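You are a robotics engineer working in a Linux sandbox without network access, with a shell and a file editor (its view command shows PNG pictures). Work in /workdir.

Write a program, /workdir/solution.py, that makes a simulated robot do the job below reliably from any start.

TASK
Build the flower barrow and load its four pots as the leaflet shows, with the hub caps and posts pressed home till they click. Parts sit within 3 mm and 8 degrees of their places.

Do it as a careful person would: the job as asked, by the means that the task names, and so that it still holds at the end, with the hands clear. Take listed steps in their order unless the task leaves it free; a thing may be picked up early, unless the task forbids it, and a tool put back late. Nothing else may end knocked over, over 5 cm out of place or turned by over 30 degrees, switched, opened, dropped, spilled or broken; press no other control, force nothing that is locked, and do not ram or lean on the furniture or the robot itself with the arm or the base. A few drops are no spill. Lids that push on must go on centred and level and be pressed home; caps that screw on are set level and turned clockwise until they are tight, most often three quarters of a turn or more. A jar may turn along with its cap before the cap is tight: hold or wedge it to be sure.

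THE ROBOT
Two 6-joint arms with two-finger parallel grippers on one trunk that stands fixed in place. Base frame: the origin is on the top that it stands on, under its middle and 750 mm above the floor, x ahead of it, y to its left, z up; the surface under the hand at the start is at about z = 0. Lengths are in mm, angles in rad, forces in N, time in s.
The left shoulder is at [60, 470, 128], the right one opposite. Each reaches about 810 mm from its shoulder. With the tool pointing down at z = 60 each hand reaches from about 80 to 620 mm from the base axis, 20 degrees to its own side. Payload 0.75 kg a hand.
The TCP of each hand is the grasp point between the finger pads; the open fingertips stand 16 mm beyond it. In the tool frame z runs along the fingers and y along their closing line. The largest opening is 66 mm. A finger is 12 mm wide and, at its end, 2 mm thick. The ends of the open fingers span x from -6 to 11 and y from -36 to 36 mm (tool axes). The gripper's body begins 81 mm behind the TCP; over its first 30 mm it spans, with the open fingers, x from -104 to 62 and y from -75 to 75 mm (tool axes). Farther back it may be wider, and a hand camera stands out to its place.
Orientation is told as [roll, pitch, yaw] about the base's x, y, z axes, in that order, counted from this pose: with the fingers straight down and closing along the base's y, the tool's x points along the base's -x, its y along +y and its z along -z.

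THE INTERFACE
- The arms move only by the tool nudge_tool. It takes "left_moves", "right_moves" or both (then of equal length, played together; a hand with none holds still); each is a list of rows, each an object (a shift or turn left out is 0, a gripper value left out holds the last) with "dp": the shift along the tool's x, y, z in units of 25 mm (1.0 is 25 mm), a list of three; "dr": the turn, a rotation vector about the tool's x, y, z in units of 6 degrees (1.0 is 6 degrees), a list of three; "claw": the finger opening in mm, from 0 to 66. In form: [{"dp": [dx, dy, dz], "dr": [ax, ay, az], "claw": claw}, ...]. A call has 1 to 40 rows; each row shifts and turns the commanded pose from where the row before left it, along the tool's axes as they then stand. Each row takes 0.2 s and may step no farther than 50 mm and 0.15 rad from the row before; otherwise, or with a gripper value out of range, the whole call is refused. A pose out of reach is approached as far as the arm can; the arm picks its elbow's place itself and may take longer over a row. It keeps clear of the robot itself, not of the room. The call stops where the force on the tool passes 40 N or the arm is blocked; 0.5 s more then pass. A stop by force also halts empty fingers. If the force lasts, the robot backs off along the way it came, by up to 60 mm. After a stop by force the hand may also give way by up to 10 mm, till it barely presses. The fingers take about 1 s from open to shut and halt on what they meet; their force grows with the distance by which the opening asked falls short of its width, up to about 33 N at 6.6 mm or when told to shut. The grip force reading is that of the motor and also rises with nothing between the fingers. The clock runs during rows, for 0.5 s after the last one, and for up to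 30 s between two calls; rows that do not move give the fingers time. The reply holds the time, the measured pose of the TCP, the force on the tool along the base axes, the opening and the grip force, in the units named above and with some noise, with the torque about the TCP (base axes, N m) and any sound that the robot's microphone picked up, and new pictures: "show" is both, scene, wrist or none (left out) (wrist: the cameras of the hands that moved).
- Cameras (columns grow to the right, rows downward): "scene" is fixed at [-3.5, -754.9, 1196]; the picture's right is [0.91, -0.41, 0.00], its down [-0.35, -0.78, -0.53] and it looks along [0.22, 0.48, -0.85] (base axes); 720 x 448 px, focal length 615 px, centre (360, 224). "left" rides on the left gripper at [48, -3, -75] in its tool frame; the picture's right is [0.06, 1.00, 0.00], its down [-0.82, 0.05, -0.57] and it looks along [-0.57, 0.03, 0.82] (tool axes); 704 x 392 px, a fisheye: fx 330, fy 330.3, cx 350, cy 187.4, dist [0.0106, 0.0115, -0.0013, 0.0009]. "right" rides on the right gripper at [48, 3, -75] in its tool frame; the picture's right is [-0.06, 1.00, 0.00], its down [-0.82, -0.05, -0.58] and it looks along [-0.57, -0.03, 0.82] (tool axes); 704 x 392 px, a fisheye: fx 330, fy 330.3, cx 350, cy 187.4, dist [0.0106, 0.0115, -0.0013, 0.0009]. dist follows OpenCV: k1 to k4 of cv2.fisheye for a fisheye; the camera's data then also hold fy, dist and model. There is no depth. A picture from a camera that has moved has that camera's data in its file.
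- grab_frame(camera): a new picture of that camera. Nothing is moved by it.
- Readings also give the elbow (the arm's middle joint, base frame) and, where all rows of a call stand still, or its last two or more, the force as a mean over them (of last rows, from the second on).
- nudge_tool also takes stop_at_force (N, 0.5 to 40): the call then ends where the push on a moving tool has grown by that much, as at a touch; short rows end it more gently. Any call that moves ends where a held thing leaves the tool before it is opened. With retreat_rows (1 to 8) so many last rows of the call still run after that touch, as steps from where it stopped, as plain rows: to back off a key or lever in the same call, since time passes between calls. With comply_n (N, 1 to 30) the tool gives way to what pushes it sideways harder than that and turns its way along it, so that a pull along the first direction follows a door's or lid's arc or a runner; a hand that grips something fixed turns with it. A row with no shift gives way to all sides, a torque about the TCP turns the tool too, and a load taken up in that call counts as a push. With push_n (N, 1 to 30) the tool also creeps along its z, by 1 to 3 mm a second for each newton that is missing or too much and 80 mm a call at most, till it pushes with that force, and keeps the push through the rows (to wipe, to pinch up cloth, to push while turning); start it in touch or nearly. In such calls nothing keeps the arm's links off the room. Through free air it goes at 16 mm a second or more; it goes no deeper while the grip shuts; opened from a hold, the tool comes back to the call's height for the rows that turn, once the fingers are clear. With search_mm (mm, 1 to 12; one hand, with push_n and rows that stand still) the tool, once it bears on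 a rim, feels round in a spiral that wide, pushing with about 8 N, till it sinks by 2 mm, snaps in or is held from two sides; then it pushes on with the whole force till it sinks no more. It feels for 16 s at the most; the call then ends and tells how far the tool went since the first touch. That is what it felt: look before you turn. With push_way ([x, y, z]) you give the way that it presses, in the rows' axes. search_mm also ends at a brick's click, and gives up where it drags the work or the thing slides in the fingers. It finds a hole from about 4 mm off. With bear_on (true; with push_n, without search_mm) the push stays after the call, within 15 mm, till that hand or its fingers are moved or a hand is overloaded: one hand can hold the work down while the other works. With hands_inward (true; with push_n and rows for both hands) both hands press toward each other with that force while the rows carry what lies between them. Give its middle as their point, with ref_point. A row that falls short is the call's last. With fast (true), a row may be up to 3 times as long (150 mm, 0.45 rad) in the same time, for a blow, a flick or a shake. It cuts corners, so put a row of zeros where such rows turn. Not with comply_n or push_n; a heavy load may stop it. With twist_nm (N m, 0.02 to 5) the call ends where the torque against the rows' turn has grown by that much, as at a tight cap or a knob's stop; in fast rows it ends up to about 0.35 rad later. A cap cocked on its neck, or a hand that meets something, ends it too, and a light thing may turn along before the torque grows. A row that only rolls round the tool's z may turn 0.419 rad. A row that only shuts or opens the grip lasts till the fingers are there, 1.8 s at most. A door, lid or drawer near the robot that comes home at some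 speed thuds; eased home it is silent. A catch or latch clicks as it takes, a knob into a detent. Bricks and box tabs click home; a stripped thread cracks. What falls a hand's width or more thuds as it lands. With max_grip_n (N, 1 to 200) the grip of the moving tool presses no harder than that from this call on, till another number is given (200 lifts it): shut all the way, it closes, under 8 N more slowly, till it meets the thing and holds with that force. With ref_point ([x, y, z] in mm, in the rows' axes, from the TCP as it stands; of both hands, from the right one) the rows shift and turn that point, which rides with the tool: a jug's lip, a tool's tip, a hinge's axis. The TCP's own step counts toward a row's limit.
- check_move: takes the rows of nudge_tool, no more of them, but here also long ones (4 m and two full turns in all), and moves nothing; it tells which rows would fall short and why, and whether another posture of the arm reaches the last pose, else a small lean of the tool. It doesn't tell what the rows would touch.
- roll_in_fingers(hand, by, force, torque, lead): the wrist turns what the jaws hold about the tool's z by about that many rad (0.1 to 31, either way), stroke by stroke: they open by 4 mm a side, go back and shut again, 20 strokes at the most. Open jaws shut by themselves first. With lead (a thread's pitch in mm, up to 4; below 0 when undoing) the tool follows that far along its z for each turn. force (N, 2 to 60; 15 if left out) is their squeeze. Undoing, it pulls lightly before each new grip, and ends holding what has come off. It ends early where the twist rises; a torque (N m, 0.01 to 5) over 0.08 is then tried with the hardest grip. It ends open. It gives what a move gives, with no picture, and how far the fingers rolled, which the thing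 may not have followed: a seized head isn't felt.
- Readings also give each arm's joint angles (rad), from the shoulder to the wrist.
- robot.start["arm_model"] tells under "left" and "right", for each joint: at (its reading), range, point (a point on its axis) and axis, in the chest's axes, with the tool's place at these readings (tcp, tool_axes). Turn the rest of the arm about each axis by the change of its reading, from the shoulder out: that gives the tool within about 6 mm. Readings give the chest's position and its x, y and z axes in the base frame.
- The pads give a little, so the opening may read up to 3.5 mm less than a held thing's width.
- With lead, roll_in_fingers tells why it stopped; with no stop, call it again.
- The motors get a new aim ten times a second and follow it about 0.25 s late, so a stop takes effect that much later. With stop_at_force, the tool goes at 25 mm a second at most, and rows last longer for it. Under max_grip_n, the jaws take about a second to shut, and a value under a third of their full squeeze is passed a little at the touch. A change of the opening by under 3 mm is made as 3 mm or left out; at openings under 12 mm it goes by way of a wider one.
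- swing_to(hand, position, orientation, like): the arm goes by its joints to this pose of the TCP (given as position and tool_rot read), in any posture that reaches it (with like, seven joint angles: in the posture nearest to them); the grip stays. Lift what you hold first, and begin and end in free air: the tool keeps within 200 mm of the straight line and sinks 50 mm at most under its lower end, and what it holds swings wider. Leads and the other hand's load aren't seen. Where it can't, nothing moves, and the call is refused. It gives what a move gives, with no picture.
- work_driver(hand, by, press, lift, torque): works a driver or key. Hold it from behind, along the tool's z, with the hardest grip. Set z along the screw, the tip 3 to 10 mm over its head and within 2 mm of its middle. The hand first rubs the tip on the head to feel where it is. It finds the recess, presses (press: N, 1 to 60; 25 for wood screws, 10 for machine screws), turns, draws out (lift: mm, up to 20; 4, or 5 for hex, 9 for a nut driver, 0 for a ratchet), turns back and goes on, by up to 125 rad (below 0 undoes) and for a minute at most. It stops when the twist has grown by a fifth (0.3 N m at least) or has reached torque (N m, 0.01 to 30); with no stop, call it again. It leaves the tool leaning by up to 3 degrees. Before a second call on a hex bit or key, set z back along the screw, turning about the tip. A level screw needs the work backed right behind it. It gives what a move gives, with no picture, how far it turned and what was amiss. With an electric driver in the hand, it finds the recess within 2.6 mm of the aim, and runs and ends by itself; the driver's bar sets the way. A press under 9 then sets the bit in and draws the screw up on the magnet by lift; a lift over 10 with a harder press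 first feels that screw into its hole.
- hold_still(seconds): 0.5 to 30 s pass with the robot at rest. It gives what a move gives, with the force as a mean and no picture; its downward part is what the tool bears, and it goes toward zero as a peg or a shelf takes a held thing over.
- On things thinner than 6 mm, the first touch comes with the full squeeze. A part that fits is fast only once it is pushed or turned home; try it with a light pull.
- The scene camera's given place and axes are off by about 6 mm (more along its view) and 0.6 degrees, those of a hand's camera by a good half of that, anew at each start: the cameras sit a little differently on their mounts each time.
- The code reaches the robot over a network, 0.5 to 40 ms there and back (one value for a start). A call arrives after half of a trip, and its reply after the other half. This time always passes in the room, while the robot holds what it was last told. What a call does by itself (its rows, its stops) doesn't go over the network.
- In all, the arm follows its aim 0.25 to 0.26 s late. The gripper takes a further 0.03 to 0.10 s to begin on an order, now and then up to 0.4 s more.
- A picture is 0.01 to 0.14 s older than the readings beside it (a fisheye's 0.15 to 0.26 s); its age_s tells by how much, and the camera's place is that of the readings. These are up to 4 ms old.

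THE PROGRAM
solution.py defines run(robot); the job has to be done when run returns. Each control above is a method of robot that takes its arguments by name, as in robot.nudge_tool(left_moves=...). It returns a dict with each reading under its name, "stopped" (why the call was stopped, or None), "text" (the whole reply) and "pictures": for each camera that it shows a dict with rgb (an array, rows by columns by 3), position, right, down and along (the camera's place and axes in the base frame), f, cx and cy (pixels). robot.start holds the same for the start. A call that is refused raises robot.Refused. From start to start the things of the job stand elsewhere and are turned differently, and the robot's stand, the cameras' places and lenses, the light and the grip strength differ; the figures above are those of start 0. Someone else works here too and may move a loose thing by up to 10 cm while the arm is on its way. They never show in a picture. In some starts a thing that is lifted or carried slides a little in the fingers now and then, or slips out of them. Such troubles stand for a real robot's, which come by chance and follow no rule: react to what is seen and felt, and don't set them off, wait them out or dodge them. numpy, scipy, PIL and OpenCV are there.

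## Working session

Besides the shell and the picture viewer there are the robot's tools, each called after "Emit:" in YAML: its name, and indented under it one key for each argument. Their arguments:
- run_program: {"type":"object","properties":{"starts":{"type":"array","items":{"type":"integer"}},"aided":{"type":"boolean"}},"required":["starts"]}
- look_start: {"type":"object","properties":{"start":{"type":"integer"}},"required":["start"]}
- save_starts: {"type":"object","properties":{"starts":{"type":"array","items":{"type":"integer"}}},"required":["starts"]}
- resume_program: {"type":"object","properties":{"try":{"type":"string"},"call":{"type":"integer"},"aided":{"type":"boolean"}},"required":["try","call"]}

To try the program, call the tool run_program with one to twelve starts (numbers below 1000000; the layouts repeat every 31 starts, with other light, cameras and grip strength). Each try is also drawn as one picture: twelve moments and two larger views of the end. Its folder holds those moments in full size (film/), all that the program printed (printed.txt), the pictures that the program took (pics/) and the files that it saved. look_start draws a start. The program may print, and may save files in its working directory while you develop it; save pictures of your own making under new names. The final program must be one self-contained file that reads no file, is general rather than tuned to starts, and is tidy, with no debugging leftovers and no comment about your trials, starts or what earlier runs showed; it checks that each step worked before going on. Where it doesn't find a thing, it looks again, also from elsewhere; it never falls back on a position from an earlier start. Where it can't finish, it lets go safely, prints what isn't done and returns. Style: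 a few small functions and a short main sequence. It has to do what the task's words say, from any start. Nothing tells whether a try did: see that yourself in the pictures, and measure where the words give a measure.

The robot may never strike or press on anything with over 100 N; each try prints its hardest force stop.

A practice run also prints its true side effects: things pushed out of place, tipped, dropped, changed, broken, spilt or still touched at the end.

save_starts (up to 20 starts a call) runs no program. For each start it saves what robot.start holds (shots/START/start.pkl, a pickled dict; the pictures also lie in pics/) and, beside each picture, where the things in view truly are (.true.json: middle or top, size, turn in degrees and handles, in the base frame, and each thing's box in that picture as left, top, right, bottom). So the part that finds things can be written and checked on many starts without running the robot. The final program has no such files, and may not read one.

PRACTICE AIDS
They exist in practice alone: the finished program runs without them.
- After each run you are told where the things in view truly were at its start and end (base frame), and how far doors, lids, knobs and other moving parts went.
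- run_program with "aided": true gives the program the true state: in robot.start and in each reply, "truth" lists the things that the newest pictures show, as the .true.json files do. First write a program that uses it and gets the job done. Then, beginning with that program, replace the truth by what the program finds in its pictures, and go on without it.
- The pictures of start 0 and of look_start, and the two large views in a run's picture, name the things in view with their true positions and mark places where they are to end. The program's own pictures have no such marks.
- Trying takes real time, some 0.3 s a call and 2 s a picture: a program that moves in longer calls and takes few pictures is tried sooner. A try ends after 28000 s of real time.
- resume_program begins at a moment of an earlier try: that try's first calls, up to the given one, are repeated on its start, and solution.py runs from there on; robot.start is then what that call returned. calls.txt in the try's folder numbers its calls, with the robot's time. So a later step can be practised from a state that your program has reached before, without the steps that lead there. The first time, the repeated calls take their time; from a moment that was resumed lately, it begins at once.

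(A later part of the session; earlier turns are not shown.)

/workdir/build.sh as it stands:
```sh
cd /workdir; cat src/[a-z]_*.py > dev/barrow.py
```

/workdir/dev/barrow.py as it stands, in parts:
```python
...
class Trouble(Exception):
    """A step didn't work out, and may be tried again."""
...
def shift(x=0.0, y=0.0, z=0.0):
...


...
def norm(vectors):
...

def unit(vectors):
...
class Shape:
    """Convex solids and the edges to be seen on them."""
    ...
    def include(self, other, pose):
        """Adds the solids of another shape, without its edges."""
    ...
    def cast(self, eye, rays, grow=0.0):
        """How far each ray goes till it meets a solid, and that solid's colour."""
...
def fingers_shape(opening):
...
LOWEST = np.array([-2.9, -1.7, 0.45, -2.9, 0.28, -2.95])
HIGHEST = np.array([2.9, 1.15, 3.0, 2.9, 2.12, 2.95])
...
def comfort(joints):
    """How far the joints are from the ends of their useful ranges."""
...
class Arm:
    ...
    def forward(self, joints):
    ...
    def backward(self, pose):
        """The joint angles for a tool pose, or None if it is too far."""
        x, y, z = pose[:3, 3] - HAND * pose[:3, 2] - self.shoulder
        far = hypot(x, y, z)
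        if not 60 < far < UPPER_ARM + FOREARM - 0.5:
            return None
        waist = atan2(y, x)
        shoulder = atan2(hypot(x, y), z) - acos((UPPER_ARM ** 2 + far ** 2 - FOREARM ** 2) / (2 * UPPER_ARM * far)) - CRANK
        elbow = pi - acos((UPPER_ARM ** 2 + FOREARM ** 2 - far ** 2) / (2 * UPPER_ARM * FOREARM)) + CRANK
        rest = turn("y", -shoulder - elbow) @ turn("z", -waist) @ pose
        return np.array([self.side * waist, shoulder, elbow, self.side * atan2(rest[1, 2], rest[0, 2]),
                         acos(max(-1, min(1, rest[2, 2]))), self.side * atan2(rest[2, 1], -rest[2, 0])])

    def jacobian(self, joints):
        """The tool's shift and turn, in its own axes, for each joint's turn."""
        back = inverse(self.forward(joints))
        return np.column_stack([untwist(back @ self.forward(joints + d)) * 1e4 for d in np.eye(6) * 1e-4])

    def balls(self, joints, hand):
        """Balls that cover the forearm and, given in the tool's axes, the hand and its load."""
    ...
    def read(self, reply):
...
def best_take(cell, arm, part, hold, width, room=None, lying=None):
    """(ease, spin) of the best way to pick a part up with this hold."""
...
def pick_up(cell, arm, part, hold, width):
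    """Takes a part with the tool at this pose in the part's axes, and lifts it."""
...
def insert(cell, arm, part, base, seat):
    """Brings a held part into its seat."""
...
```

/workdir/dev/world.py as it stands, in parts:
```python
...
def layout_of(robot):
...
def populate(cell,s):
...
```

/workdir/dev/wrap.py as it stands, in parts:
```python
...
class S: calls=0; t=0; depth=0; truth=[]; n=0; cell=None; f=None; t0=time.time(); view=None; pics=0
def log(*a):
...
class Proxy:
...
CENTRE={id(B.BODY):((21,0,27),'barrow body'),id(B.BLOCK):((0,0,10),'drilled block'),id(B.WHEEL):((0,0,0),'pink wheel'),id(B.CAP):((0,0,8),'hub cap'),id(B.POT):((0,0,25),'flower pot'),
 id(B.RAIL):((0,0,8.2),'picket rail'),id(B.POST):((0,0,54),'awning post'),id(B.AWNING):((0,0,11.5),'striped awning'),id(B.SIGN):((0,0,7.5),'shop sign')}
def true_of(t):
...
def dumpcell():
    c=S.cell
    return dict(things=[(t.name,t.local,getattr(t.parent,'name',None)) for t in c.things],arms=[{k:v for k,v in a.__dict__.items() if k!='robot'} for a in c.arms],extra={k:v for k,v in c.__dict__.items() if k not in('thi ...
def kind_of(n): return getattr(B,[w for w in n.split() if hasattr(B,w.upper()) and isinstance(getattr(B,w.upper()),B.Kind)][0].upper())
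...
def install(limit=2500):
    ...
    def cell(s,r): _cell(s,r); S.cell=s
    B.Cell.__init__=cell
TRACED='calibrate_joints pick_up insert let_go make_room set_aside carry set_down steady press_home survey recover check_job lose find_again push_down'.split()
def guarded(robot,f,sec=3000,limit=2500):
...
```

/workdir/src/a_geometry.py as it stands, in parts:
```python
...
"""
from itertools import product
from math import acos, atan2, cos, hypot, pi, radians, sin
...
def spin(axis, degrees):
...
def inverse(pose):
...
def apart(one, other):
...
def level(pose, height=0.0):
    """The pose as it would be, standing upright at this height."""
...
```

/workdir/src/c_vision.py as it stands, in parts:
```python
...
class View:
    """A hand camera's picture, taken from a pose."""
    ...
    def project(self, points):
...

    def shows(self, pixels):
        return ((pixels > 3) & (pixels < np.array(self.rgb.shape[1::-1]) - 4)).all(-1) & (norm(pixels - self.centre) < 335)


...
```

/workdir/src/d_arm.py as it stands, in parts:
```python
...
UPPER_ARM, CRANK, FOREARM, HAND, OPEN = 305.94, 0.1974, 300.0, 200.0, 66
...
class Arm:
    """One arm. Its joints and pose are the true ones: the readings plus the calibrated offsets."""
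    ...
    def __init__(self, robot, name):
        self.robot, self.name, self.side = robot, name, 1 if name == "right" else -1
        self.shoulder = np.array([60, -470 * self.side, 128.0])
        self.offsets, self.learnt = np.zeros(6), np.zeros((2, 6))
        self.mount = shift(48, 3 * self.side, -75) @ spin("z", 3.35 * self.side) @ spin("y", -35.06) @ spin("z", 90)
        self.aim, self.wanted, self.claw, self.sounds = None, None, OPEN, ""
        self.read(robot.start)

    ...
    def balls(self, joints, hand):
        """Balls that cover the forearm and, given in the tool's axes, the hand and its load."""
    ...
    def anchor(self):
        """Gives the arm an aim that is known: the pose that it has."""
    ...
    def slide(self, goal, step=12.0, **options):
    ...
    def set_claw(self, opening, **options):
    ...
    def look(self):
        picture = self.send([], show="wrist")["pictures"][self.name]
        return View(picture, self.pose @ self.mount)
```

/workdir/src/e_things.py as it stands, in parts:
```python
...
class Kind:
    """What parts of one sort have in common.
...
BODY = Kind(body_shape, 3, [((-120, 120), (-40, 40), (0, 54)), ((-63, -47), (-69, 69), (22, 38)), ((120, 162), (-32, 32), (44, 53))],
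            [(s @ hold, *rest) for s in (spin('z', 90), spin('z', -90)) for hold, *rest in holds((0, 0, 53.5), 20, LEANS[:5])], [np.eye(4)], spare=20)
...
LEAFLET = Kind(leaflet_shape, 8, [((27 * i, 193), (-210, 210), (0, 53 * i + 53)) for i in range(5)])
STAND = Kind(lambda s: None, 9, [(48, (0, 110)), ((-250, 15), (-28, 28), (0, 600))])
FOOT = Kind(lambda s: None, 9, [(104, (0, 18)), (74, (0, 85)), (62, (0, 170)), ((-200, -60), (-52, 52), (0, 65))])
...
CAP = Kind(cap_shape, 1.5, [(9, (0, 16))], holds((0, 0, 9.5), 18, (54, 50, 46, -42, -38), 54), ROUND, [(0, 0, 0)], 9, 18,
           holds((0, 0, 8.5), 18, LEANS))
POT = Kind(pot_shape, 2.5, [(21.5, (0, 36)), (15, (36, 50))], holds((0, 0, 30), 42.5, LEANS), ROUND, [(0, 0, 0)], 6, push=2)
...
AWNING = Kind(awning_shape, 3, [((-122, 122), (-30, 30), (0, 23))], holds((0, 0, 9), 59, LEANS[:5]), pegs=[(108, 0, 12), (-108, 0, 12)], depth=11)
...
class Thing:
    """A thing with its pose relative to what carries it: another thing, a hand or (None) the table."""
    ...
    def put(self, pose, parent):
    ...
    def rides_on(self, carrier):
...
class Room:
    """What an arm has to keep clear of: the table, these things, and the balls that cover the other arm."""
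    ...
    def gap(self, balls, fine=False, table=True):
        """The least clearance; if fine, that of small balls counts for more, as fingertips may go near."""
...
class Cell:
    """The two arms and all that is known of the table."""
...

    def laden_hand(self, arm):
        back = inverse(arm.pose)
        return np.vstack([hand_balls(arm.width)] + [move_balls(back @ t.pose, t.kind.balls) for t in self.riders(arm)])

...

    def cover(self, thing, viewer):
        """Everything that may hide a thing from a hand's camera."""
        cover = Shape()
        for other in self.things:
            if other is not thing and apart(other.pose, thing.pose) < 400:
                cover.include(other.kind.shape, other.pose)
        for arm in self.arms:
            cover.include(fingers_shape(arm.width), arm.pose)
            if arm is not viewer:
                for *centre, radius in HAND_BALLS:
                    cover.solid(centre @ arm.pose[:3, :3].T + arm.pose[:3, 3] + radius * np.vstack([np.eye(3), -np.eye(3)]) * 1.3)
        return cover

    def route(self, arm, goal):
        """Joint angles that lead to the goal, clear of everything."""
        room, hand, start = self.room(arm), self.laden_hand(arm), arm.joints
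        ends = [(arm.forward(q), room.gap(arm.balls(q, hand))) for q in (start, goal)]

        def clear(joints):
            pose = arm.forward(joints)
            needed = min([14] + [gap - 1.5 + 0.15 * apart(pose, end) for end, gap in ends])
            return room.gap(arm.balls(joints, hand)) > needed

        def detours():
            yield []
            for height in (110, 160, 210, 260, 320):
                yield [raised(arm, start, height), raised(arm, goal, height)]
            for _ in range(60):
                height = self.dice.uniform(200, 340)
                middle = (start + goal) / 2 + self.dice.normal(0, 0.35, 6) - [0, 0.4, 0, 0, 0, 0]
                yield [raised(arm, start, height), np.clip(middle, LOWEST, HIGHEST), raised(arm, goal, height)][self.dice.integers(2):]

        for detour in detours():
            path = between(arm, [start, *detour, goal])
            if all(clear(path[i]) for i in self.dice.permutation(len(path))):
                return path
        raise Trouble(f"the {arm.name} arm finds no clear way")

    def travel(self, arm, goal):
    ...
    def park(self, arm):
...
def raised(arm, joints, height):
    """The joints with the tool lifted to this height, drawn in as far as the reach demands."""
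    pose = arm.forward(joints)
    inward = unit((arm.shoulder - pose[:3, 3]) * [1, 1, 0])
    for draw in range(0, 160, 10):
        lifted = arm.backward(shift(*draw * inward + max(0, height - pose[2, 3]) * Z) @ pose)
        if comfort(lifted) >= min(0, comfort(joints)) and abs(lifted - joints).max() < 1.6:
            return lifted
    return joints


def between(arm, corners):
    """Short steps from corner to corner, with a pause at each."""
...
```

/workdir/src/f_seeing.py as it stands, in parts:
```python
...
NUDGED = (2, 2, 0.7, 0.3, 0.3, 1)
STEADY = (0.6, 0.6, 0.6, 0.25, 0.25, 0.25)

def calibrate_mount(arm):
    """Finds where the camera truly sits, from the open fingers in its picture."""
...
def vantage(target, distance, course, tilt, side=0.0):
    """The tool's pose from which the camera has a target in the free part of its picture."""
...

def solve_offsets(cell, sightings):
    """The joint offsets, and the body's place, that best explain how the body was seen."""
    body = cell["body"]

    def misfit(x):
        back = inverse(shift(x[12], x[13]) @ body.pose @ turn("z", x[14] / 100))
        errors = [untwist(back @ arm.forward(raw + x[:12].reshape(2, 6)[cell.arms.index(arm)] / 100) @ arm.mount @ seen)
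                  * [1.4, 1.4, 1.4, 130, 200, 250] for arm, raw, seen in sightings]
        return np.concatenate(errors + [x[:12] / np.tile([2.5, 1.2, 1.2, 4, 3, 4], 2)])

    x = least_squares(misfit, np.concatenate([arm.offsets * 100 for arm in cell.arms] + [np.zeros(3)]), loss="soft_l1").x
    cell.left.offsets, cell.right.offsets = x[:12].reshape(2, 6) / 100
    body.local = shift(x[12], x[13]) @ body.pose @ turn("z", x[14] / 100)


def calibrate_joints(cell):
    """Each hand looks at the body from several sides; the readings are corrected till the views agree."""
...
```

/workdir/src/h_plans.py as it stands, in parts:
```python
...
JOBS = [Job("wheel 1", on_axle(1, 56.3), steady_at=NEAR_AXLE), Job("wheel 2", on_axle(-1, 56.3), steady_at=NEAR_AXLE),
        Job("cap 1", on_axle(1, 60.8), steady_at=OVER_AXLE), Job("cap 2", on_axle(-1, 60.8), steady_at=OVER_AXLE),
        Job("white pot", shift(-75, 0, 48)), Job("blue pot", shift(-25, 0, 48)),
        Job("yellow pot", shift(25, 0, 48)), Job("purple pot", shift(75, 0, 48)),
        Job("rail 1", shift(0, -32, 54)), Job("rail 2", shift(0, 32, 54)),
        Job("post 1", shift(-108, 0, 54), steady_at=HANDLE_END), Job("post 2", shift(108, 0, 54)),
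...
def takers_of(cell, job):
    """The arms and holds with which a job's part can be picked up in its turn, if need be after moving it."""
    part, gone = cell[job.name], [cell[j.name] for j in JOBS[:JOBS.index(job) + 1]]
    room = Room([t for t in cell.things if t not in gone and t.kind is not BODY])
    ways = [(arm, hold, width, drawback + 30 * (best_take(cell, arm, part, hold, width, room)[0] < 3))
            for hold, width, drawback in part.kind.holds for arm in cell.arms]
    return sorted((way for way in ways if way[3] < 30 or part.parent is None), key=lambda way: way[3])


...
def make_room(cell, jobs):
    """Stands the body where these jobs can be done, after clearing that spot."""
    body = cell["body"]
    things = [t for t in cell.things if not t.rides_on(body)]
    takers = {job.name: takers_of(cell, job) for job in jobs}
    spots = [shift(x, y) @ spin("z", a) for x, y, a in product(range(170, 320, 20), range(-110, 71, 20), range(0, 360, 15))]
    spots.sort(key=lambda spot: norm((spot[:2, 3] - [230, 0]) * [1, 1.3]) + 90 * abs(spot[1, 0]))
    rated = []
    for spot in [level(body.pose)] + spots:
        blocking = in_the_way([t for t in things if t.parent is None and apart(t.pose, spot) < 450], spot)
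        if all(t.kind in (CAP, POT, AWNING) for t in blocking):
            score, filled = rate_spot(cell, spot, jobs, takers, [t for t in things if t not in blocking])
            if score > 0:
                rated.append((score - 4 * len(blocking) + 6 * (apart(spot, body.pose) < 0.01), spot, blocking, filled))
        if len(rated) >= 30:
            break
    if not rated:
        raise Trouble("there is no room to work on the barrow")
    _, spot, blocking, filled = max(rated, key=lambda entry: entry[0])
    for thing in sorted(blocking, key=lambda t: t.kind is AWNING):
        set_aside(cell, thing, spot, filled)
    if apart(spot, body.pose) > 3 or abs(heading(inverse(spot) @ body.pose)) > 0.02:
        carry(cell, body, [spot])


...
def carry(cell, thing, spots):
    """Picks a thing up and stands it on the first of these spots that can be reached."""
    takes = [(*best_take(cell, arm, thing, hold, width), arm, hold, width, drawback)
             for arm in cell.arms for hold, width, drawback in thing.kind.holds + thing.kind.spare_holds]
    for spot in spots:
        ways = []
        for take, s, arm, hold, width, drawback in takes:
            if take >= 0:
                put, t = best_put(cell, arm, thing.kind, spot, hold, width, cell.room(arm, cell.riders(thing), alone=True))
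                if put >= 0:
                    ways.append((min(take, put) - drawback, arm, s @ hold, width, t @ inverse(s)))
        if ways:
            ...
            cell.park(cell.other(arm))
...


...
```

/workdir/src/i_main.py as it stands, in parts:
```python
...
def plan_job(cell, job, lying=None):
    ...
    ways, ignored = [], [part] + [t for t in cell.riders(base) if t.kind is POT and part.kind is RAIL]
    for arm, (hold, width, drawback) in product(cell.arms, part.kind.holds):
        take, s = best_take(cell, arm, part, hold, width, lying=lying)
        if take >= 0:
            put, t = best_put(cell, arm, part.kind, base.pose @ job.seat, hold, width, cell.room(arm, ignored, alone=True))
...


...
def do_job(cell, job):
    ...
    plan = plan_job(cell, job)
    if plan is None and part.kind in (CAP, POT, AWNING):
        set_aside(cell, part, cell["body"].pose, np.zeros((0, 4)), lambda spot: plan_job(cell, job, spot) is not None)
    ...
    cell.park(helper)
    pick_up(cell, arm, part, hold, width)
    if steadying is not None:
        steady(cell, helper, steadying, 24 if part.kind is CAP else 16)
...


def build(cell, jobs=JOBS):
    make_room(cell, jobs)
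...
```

```bash
cd /workdir; python - <<'E'
p='src/e_things.py'; s=open(p).read()
a=s.index("        def detours():"); b=s.index("        raise Trouble(f\"the {arm.name} arm finds no clear way\")")
s=s[:a]+'''        def passable(a, b):
            return all(map(clear, self.dice.permutation(between(arm, [a, b]))))

        if passable(start, goal):
            return between(arm, [start, goal])
        trees = [[start]], [[goal]]
        for attempt in range(400):
            mine, theirs = trees[attempt % 2], trees[1 - attempt % 2]
            if attempt < 10:
                way, corner = mine[0], raised(arm, mine[0][0], 110 + 50 * (attempt // 2))
            else:
                way = mine[self.dice.integers(len(mine))]
                corner = withdrawn(arm, way[-1], self.dice)
            if corner is not None and passable(way[-1], corner):
                mine.append(way + [corner])
                for other in sorted(theirs, key=lambda other: len(other) + norm(other[-1] - corner))[:5]:
                    if passable(corner, other[-1]):
                        return between(arm, (mine[-1] + other[::-1])[::1 - 2 * (attempt % 2)])
'''+s[b:]
s=s.replace('''    return joints


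def between''','''    return None


def withdrawn(arm, joints, dice):
    """The joints after a random step, most often up, back along the tool or toward the shoulder."""
    pose = arm.forward(joints)
    ways = np.array([Z, -pose[:3, 2], unit((arm.shoulder - pose[:3, 3]) * [1, 1, 0]), unit(dice.normal(size=3))])
    moved = arm.backward(shift(*dice.random(4) ** 2 * 130 @ ways) @ pose)
    if moved is None or abs(moved - joints).max() > 1.6:
        return None
    return np.clip(moved + dice.normal(0, [0.1, 0, 0, 0.3, 0.3, 0.8]) * (dice.random() < 0.4), LOWEST, HIGHEST)


def between''')
s=s.replace("if comfort(lifted) >= min(0, comfort(joints)) and","if height > pose[2, 3] and comfort(lifted) >= min(0, comfort(joints)) and")
open(p,'w').write(s)
E
sh build.sh; cd dev; (timeout 570 python dry.py 0 2 10 14 22 24 26 28 30 > /tmp/d0.txt 2>&1 &  timeout 570 python dry.py 1 9 13 15 25 5 3 > /tmp/d1.txt 2>&1; wait); cat /tmp/d0.txt /tmp/d1.txt | sort -n
```

```text
0 13s OK L:body ->(230,-10,-14) R:cap1 ->(170,-190,0) L:cap1 L:sign
1 12s OK L:body ->(210,-10,-14) L:cap1 L:sign
2 12s OK R:yellowpot ->(120,-215,0) R:body ->(250,10,165) R:cap2 ->(270,-240,-90) L:cap2 L:sign
3 13s OK L:cap2 L:bluepot R:awning ->(245,-165,-60) L:awning L:sign
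5 16s OK R:cap1 ->(195,-340,45) R:bluepot ->(420,-290,0) R:body ->(190,-50,-30) R:cap1 ->(195,-165,29) L:cap1 R:sign
9 20s OK L:body ->(210,-10,-14) R:cap1 ->(270,-240,0) L:cap1 L:sign
10 11s OK L:cap1 L:sign
13 12s OK L:body ->(210,10,-14) R:cap1 ->(245,-240,-150) L:cap1 L:sign
14 11s OK L:body ->(250,30,180) L:cap2 L:sign
15 28s FAIL the awning can't be moved @do_job>set_aside>carry R:body ->(290,-30,165) R:cap2 ->(345,-215,0) L:cap2 L:post2
22 10s FAIL the left arm finds no clear way @do_job>insert>travel>route R:bluepot ->(270,-290,-75) R:purplepot ->(195,-215,0) L:body ->(250,30,180) L:cap2
24 12s OK R:bluepot ->(495,-290,-120) R:body ->(210,10,150) L:cap2 L:sign
25 14s OK L:body ->(210,-10,-14) R:cap1 ->(245,-240,0) L:cap1 L:sign
26 11s OK R:yellowpot ->(145,-315,-45) R:body ->(250,-10,180) L:cap2 L:bluepot L:sign
28 21s FAIL the awning can't be moved @do_job>set_aside>carry R:cap1 ->(220,-265,0) L:cap1 L:post2
30 12s OK L:body ->(210,-10,-14) R:cap1 ->(145,-265,0) L:cap1 L:sign
```

```bash
cd /workdir; python - <<'E'
p='src/f_seeing.py'; s=open(p).read()
a=s.index("def solve_offsets")
s=s[:a]+'''def in_sight(view, cover, points):
    """How well a view shows each of these points on the table, from 0 to 1."""
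    eye = view.pose[:3, 3]
    depth, rays = norm(points - eye), unit(points - eye)
    shown = view.shows(view.project(points), 22) & (cover.cast(eye, rays, 5)[0] > depth)
    return shown * np.clip((-rays[:, 2] - 0.55) / 0.2, 0, 1) * np.clip((640 - depth) / 120, 0, 1)


def scan(cell, odds, count):
    """Takes pictures of the table, those spots first that have the best odds."""
    for _ in range(count):
        best = (0.0,)
        for arm in cell.arms:
            room, hand, lens = cell.room(arm), cell.laden_hand(arm), copy(arm.view)
            for target in cell.dice.choice(TABLE, 120, p=odds / odds.sum()):
                tool = vantage(target, *cell.dice.uniform((300, -180, -25), (430, 180, 25)))
                joints = arm.backward(tool)
                if comfort(joints) > 0.1 and room.gap(arm.balls(joints, hand)) > 35:
                    lens.pose = arm.mount
                    shown = in_sight_of(arm, tool)
                    best = max(best, (odds @ shown / (1 + norm(joints - arm.joints) / 10), arm, tool), key=lambda way: way[0])
        if best[0] == 0:
            return
        _, arm, tool = best
        cell.travel(arm, tool)
        view = arm.look()
        odds = odds * (1 - 0.9 * in_sight(view, cell.cover(None, arm), TABLE))
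        yield arm, view


def find(cell, things):
    """Looks for things, first of all around where they were."""
    odds = sum(np.exp(-norm(TABLE - thing.pose[:3, 3]) / 50) for thing in things)
    for arm, view in scan(cell, odds, 10):
        things = [thing for thing in things if not detect(cell, arm, view, thing)]
        if not things:
            return
    raise Trouble(f"the {things[0].name} can't be found")


def detect(cell, arm, view, thing):
    return False


'''+s[a:]
s=s.replace('''                    lens.pose = arm.mount
                    shown = in_sight_of(arm, tool)
''','''                    lens.pose, cover = tool @ arm.mount, Shape()
                    cover.include(fingers, tool)
                    shown = in_sight(lens, cover, TABLE)
''').replace("room, hand, lens = cell.room(arm), cell.laden_hand(arm), copy(arm.view)","room, hand, lens, fingers = cell.room(arm), cell.laden_hand(arm), copy(arm.view), fingers_shape(arm.width)")
s=s.replace("STEADY = (0.6","TABLE = np.array([(x, y, 10.0) for x in range(-30, 620, 30) for y in range(-560, 460, 30)\n                  if hypot(x - 60, abs(y) - 470) > 105 and hypot(x, y) > 55 and hypot(x - 60, abs(y) - 470) < 640])\nSTEADY = (0.6")
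open(p,'w').write(s)
p='src/a_geometry.py'; s=open(p).read()
s=s.replace("from itertools","from copy import copy\nfrom itertools")
open(p,'w').write(s)
p='src/c_vision.py'; s=open(p).read()
s=s.replace('''    def shows(self, pixels):
        return ((pixels > 3) & (pixels < np.array(self.rgb.shape[1::-1]) - 4)).all(-1) & (norm(pixels - self.centre) < 335)''','''    def shows(self, pixels, margin=4):
        inside = (pixels > margin) & (pixels < np.array(self.rgb.shape[1::-1]) - margin)
        return inside.all(-1) & (norm(pixels - self.centre) < 339 - margin)''')
open(p,'w').write(s)
p='src/d_arm.py'; s=open(p).read()
s=s.replace('''        return View(picture, self.pose @ self.mount)''','''        self.view = View(picture, self.pose @ self.mount)
        return self.view''').replace("self.aim, self.wanted, self.claw, self.sounds = None, None, OPEN, \"\"","self.aim = self.wanted = self.view = None\n        self.claw, self.sounds = OPEN, \"\"")
open(p,'w').write(s)
p='src/e_things.py'; s=open(p).read()
s=s.replace("if other is not thing and apart(other.pose, thing.pose) < 400:","if other is not thing:")
s=s.replace('''    def laden_hand(''','''    def load(self, arm):
        return next((thing for thing in self.things if thing.parent is arm), None)

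    def laden_hand(''')
open(p,'w').write(s)

p='src/h_plans.py'; s=open(p).read()
s=s.replace('''    room = Room([t for t in cell.things if t not in gone and t.kind is not BODY])
''','''    if part.parent in cell.arms:
        return [(part.parent, inverse(part.local), part.parent.width, 0)]
    room = Room([t for t in cell.things if t not in gone and t.kind is not BODY])
''')
s=s.replace("for arm in cell.arms for hold, width, drawback in thing.kind.holds + thing.kind.spare_holds]","for arm in cell.arms if not cell.load(arm) for hold, width, drawback in thing.kind.holds + thing.kind.spare_holds]")
s=s.replace("things = [t for t in cell.things if not t.rides_on(body)]","things = [t for t in cell.things if t.root is not body and t.parent not in cell.arms]")
open(p,'w').write(s)

p='src/i_main.py'; s=open(p).read()
s=s.replace('''    for arm, (hold, width, drawback) in product(cell.arms, part.kind.holds):
        take, s = best_take(cell, arm, part, hold, width, lying=lying)
''','''    held = part.parent in cell.arms
    for arm, (hold, width, drawback) in [(part.parent, (inverse(part.local), part.parent.width, 0))] if held else product(cell.arms, part.kind.holds):
        take, s = (30, np.eye(4)) if held else best_take(cell, arm, part, hold, width, lying=lying)
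''')
s=s.replace("    if plan is None and part.kind in (CAP, POT, AWNING):","    if plan is None and part.parent is None:")
s=s.replace("    pick_up(cell, arm, part, hold, width)\n","    if part.parent is not arm:\n        pick_up(cell, arm, part, hold, width)\n")
a=s.index("def build")
s=s[:a]+'''def recover(cell, job):
    """After a trouble: draws the hands back, and finds the body and whatever else may have moved."""
    doubtful = [cell["body"]]
    for arm in cell.arms:
        load = cell.load(arm)
        if load and arm.width < 1.5:
            load.put(level(load.pose), None)
            doubtful.append(load)
        arm.slide(shift(z=40) @ arm.pose, free=False)
        if not cell.load(arm):
            arm.set_claw(OPEN)
    for arm in cell.arms:
        cell.park(arm)
    if cell[job.name].parent not in cell.arms:
        doubtful.append(cell[job.name].root)
    find(cell, list(set(doubtful)))


def build(cell, jobs=JOBS):
    for i, job in enumerate(jobs):
        for attempt in range(4):
            try:
                if attempt or not i:
                    make_room(cell, jobs[i:])
                do_job(cell, job)
                break
            except Trouble as trouble:
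                if attempt == 3:
                    raise
                recover(cell, job)
    for arm in cell.arms:
        cell.park(arm)
'''
open(p,'w').write(s)
p='dev/wrap.py'; s=open(p).read()
s=s.replace("if k!='robot'}","if k not in('robot','view')}").replace("press_home survey recover check_job lose find_again push_down","survey recover find")
s+='''
def truth_detect(cell,arm,view,t):
    r=true_of(t)
    if r is None: return False
    c=CENTRE[id(t.kind)][0]; x=r[1]
    if x.get('tilt',0)>20: raise KeyboardInterrupt('tipped '+t.name)
    t.put(B.shift(*x['centre'][:2])@B.spin('z',x['yaw'])@B.shift(-c[0]),None); log('truth',t.name,x['centre']); return True
'''
open(p,'w').write(s)
E
sh build.sh
cat > solution.py <<'E'
import sys; sys.path.insert(0,'/workdir/dev')
import wrap, world, barrow as B, numpy as np
def main(robot):
    s=world.layout_of(robot); cell=B.Cell(robot)
    for a in cell.arms: a.anchor()
    cell.things+=[B.Thing('leaflet',B.LEAFLET,B.shift(385,y)) for y in (-120,120)]+[B.Thing('block',B.Kind(lambda s:None,9,[((-100,700),(-600,600),(0,130))]),np.eye(4))]
    for a in cell.arms: cell.park(a); B.calibrate_mount(a)
    for arm,view in B.scan(cell,np.ones(len(B.TABLE)),6):
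        for t in wrap.S.truth:
            if t['name']=='flower barrow leaflet': world.LEAF[s]=(*t['centre'][:2],t['yaw'])
    print('LEAF',s,world.LEAF.get(s))
    cell.things=cell.things[:3]; world.populate(cell,s)
    for a in cell.arms: cell.park(a)
    B.calibrate_joints(cell)
    B.detect=wrap.truth_detect
    B.build(cell,B.JOBS[:4] if s in (0,10,14,29) else B.JOBS[4:10] if s in (4,6,11,19) else B.JOBS[10:])
def run(robot): wrap.guarded(robot,main,1500,450)
E
cat > dev/d3.py <<'E'
import os; os.environ['OMP_NUM_THREADS']='1'
import sys,pickle,numpy as np,barrow as B,world,time
class R: pass
r=R(); r.start=pickle.load(open(f'/workdir/shots/0/start.pkl','rb')); cell=B.Cell(r)
def follow(s,path,**k): s.raw=path[-1].copy(); print('  rows',len(path))
B.Arm.follow=follow
def look(s): s.view=B.View(r.start['pictures'][s.name],s.pose@s.mount); return s.view
B.Arm.look=look
cell.things+=[B.Thing('leaflet',B.LEAFLET,B.shift(385,y)) for y in (-120,120)]+[B.Thing('block',B.Kind(lambda s:None,9,[((-100,700),(-600,600),(0,130))]),np.eye(4))]
for a in cell.arms: cell.park(a); a.look()
o=np.ones(len(B.TABLE)); t=time.time()
for arm,v in B.scan(cell,o,8):
    o=o*(1-B.in_sight(v,cell.cover(None,arm),B.TABLE)); print(arm.name,v.pose[:3,3].round(),o.mean().round(2),round(time.time()-t,1))
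E
cd dev; timeout 100 python d3.py; python -c "import wrap; wrap.install()"; timeout 100 python dry.py 10
```

```text
  rows 8
  rows 11
  rows 6
right [ 183. -326.  391.] 0.76 0.1
  rows 15
left [254. 331. 401.] 0.56 0.2
  rows 9
left [375. 298. 396.] 0.52 0.3
  rows 17
right [ 398. -235.  356.] 0.44 0.4
  rows 19
left [435. 227. 343.] 0.44 0.5
  rows 9
right [ 243. -498.  400.] 0.35 0.5
  rows 29
left [290. 178. 391.] 0.34 0.6
  rows 3
left [355. 134. 343.] 0.34 0.7
10 12s OK L:cap1 L:sign
```

```bash
cd /workdir; python - <<'E'
p='src/f_seeing.py'; s=open(p).read()
a=s.index("def scan("); b=s.index("def find(")
s=s[:a]+'''def scan(cell, odds, count):
    """Takes pictures of the table, those spots first that have the best odds."""
    for _ in range(count):
        best = (0.0,)
        for arm in cell.arms:
            room, hand, lens, fingers = cell.room(arm), cell.laden_hand(arm), copy(arm.view), fingers_shape(arm.width)
            standing = cell.cover(None, arm, hands=False)
            for target in cell.dice.choice(TABLE, 250, p=odds / odds.sum()):
                tool = vantage(target, *cell.dice.uniform((320, -180, -35), (450, 180, 20)))
                joints = arm.backward(tool)
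                if comfort(joints) > 0.1 and room.gap(arm.balls(joints, hand)) > 35:
                    lens.pose, cover = tool @ arm.mount, copy(standing)
                    cover.include(fingers, tool)
                    gain = odds @ in_sight(lens, cover, TABLE) / (1 + norm(joints - arm.joints) / 20)
                    best = max(best, (gain, arm, tool), key=lambda way: way[0])
        if best[0] == 0:
            return
        _, arm, tool = best
        cell.travel(arm, tool)
        view = arm.look()
        odds = odds * (1 - 0.9 * in_sight(view, cell.cover(None, arm), TABLE))
        yield arm, view


'''+s[b:]
s=s.replace("(-rays[:, 2] - 0.55) / 0.2","(-rays[:, 2] - 0.55) / 0.15").replace("(640 - depth) / 120","(660 - depth) / 100")
open(p,'w').write(s)
p='src/e_things.py'; s=open(p).read()
s=s.replace("def cover(self, thing, viewer):","def cover(self, thing, viewer, hands=True):").replace("""        for arm in self.arms:
            cover.include(fingers""","""        for arm in self.arms * hands:
            cover.include(fingers""")
s=s.replace("STAND = Kind","UNKNOWN = Kind(lambda s: None, 9, [((-100, 700), (-650, 650), (0, 130)), ((440, 700), (-340, 340), (0, 200)), ((475, 700), (-340, 340), (0, 265))])\nSTAND = Kind")
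open(p,'w').write(s)
import re
for p in ('solution.py','dev/d3.py'):
    s=open(p).read(); s=re.sub(r"cell.things\+=\[B.Thing\('leaflet'.*","cell.things+=[B.Thing('unknown',B.UNKNOWN,np.eye(4))]",s); open(p,'w').write(s)
E
sh build.sh; cd dev;  timeout 100 python d3.py
```

```text
  rows 8
  rows 11
  rows 21
right [ 310. -147.  386.] 0.63 0.1
  rows 16
left [253.  68. 405.] 0.41 0.3
  rows 12
right [ 317. -550.  427.] 0.27 0.4
  rows 10
left [522. 245. 417.] 0.18 0.5
  rows 29
left [193. 340. 406.] 0.09 0.7
  rows 5
right [ 453. -579.  367.] 0.03 0.8
  rows 12
left [266. 200. 424.] 0.02 0.9
  rows 8
right [ 269. -649.  379.] 0.01 1.1
```

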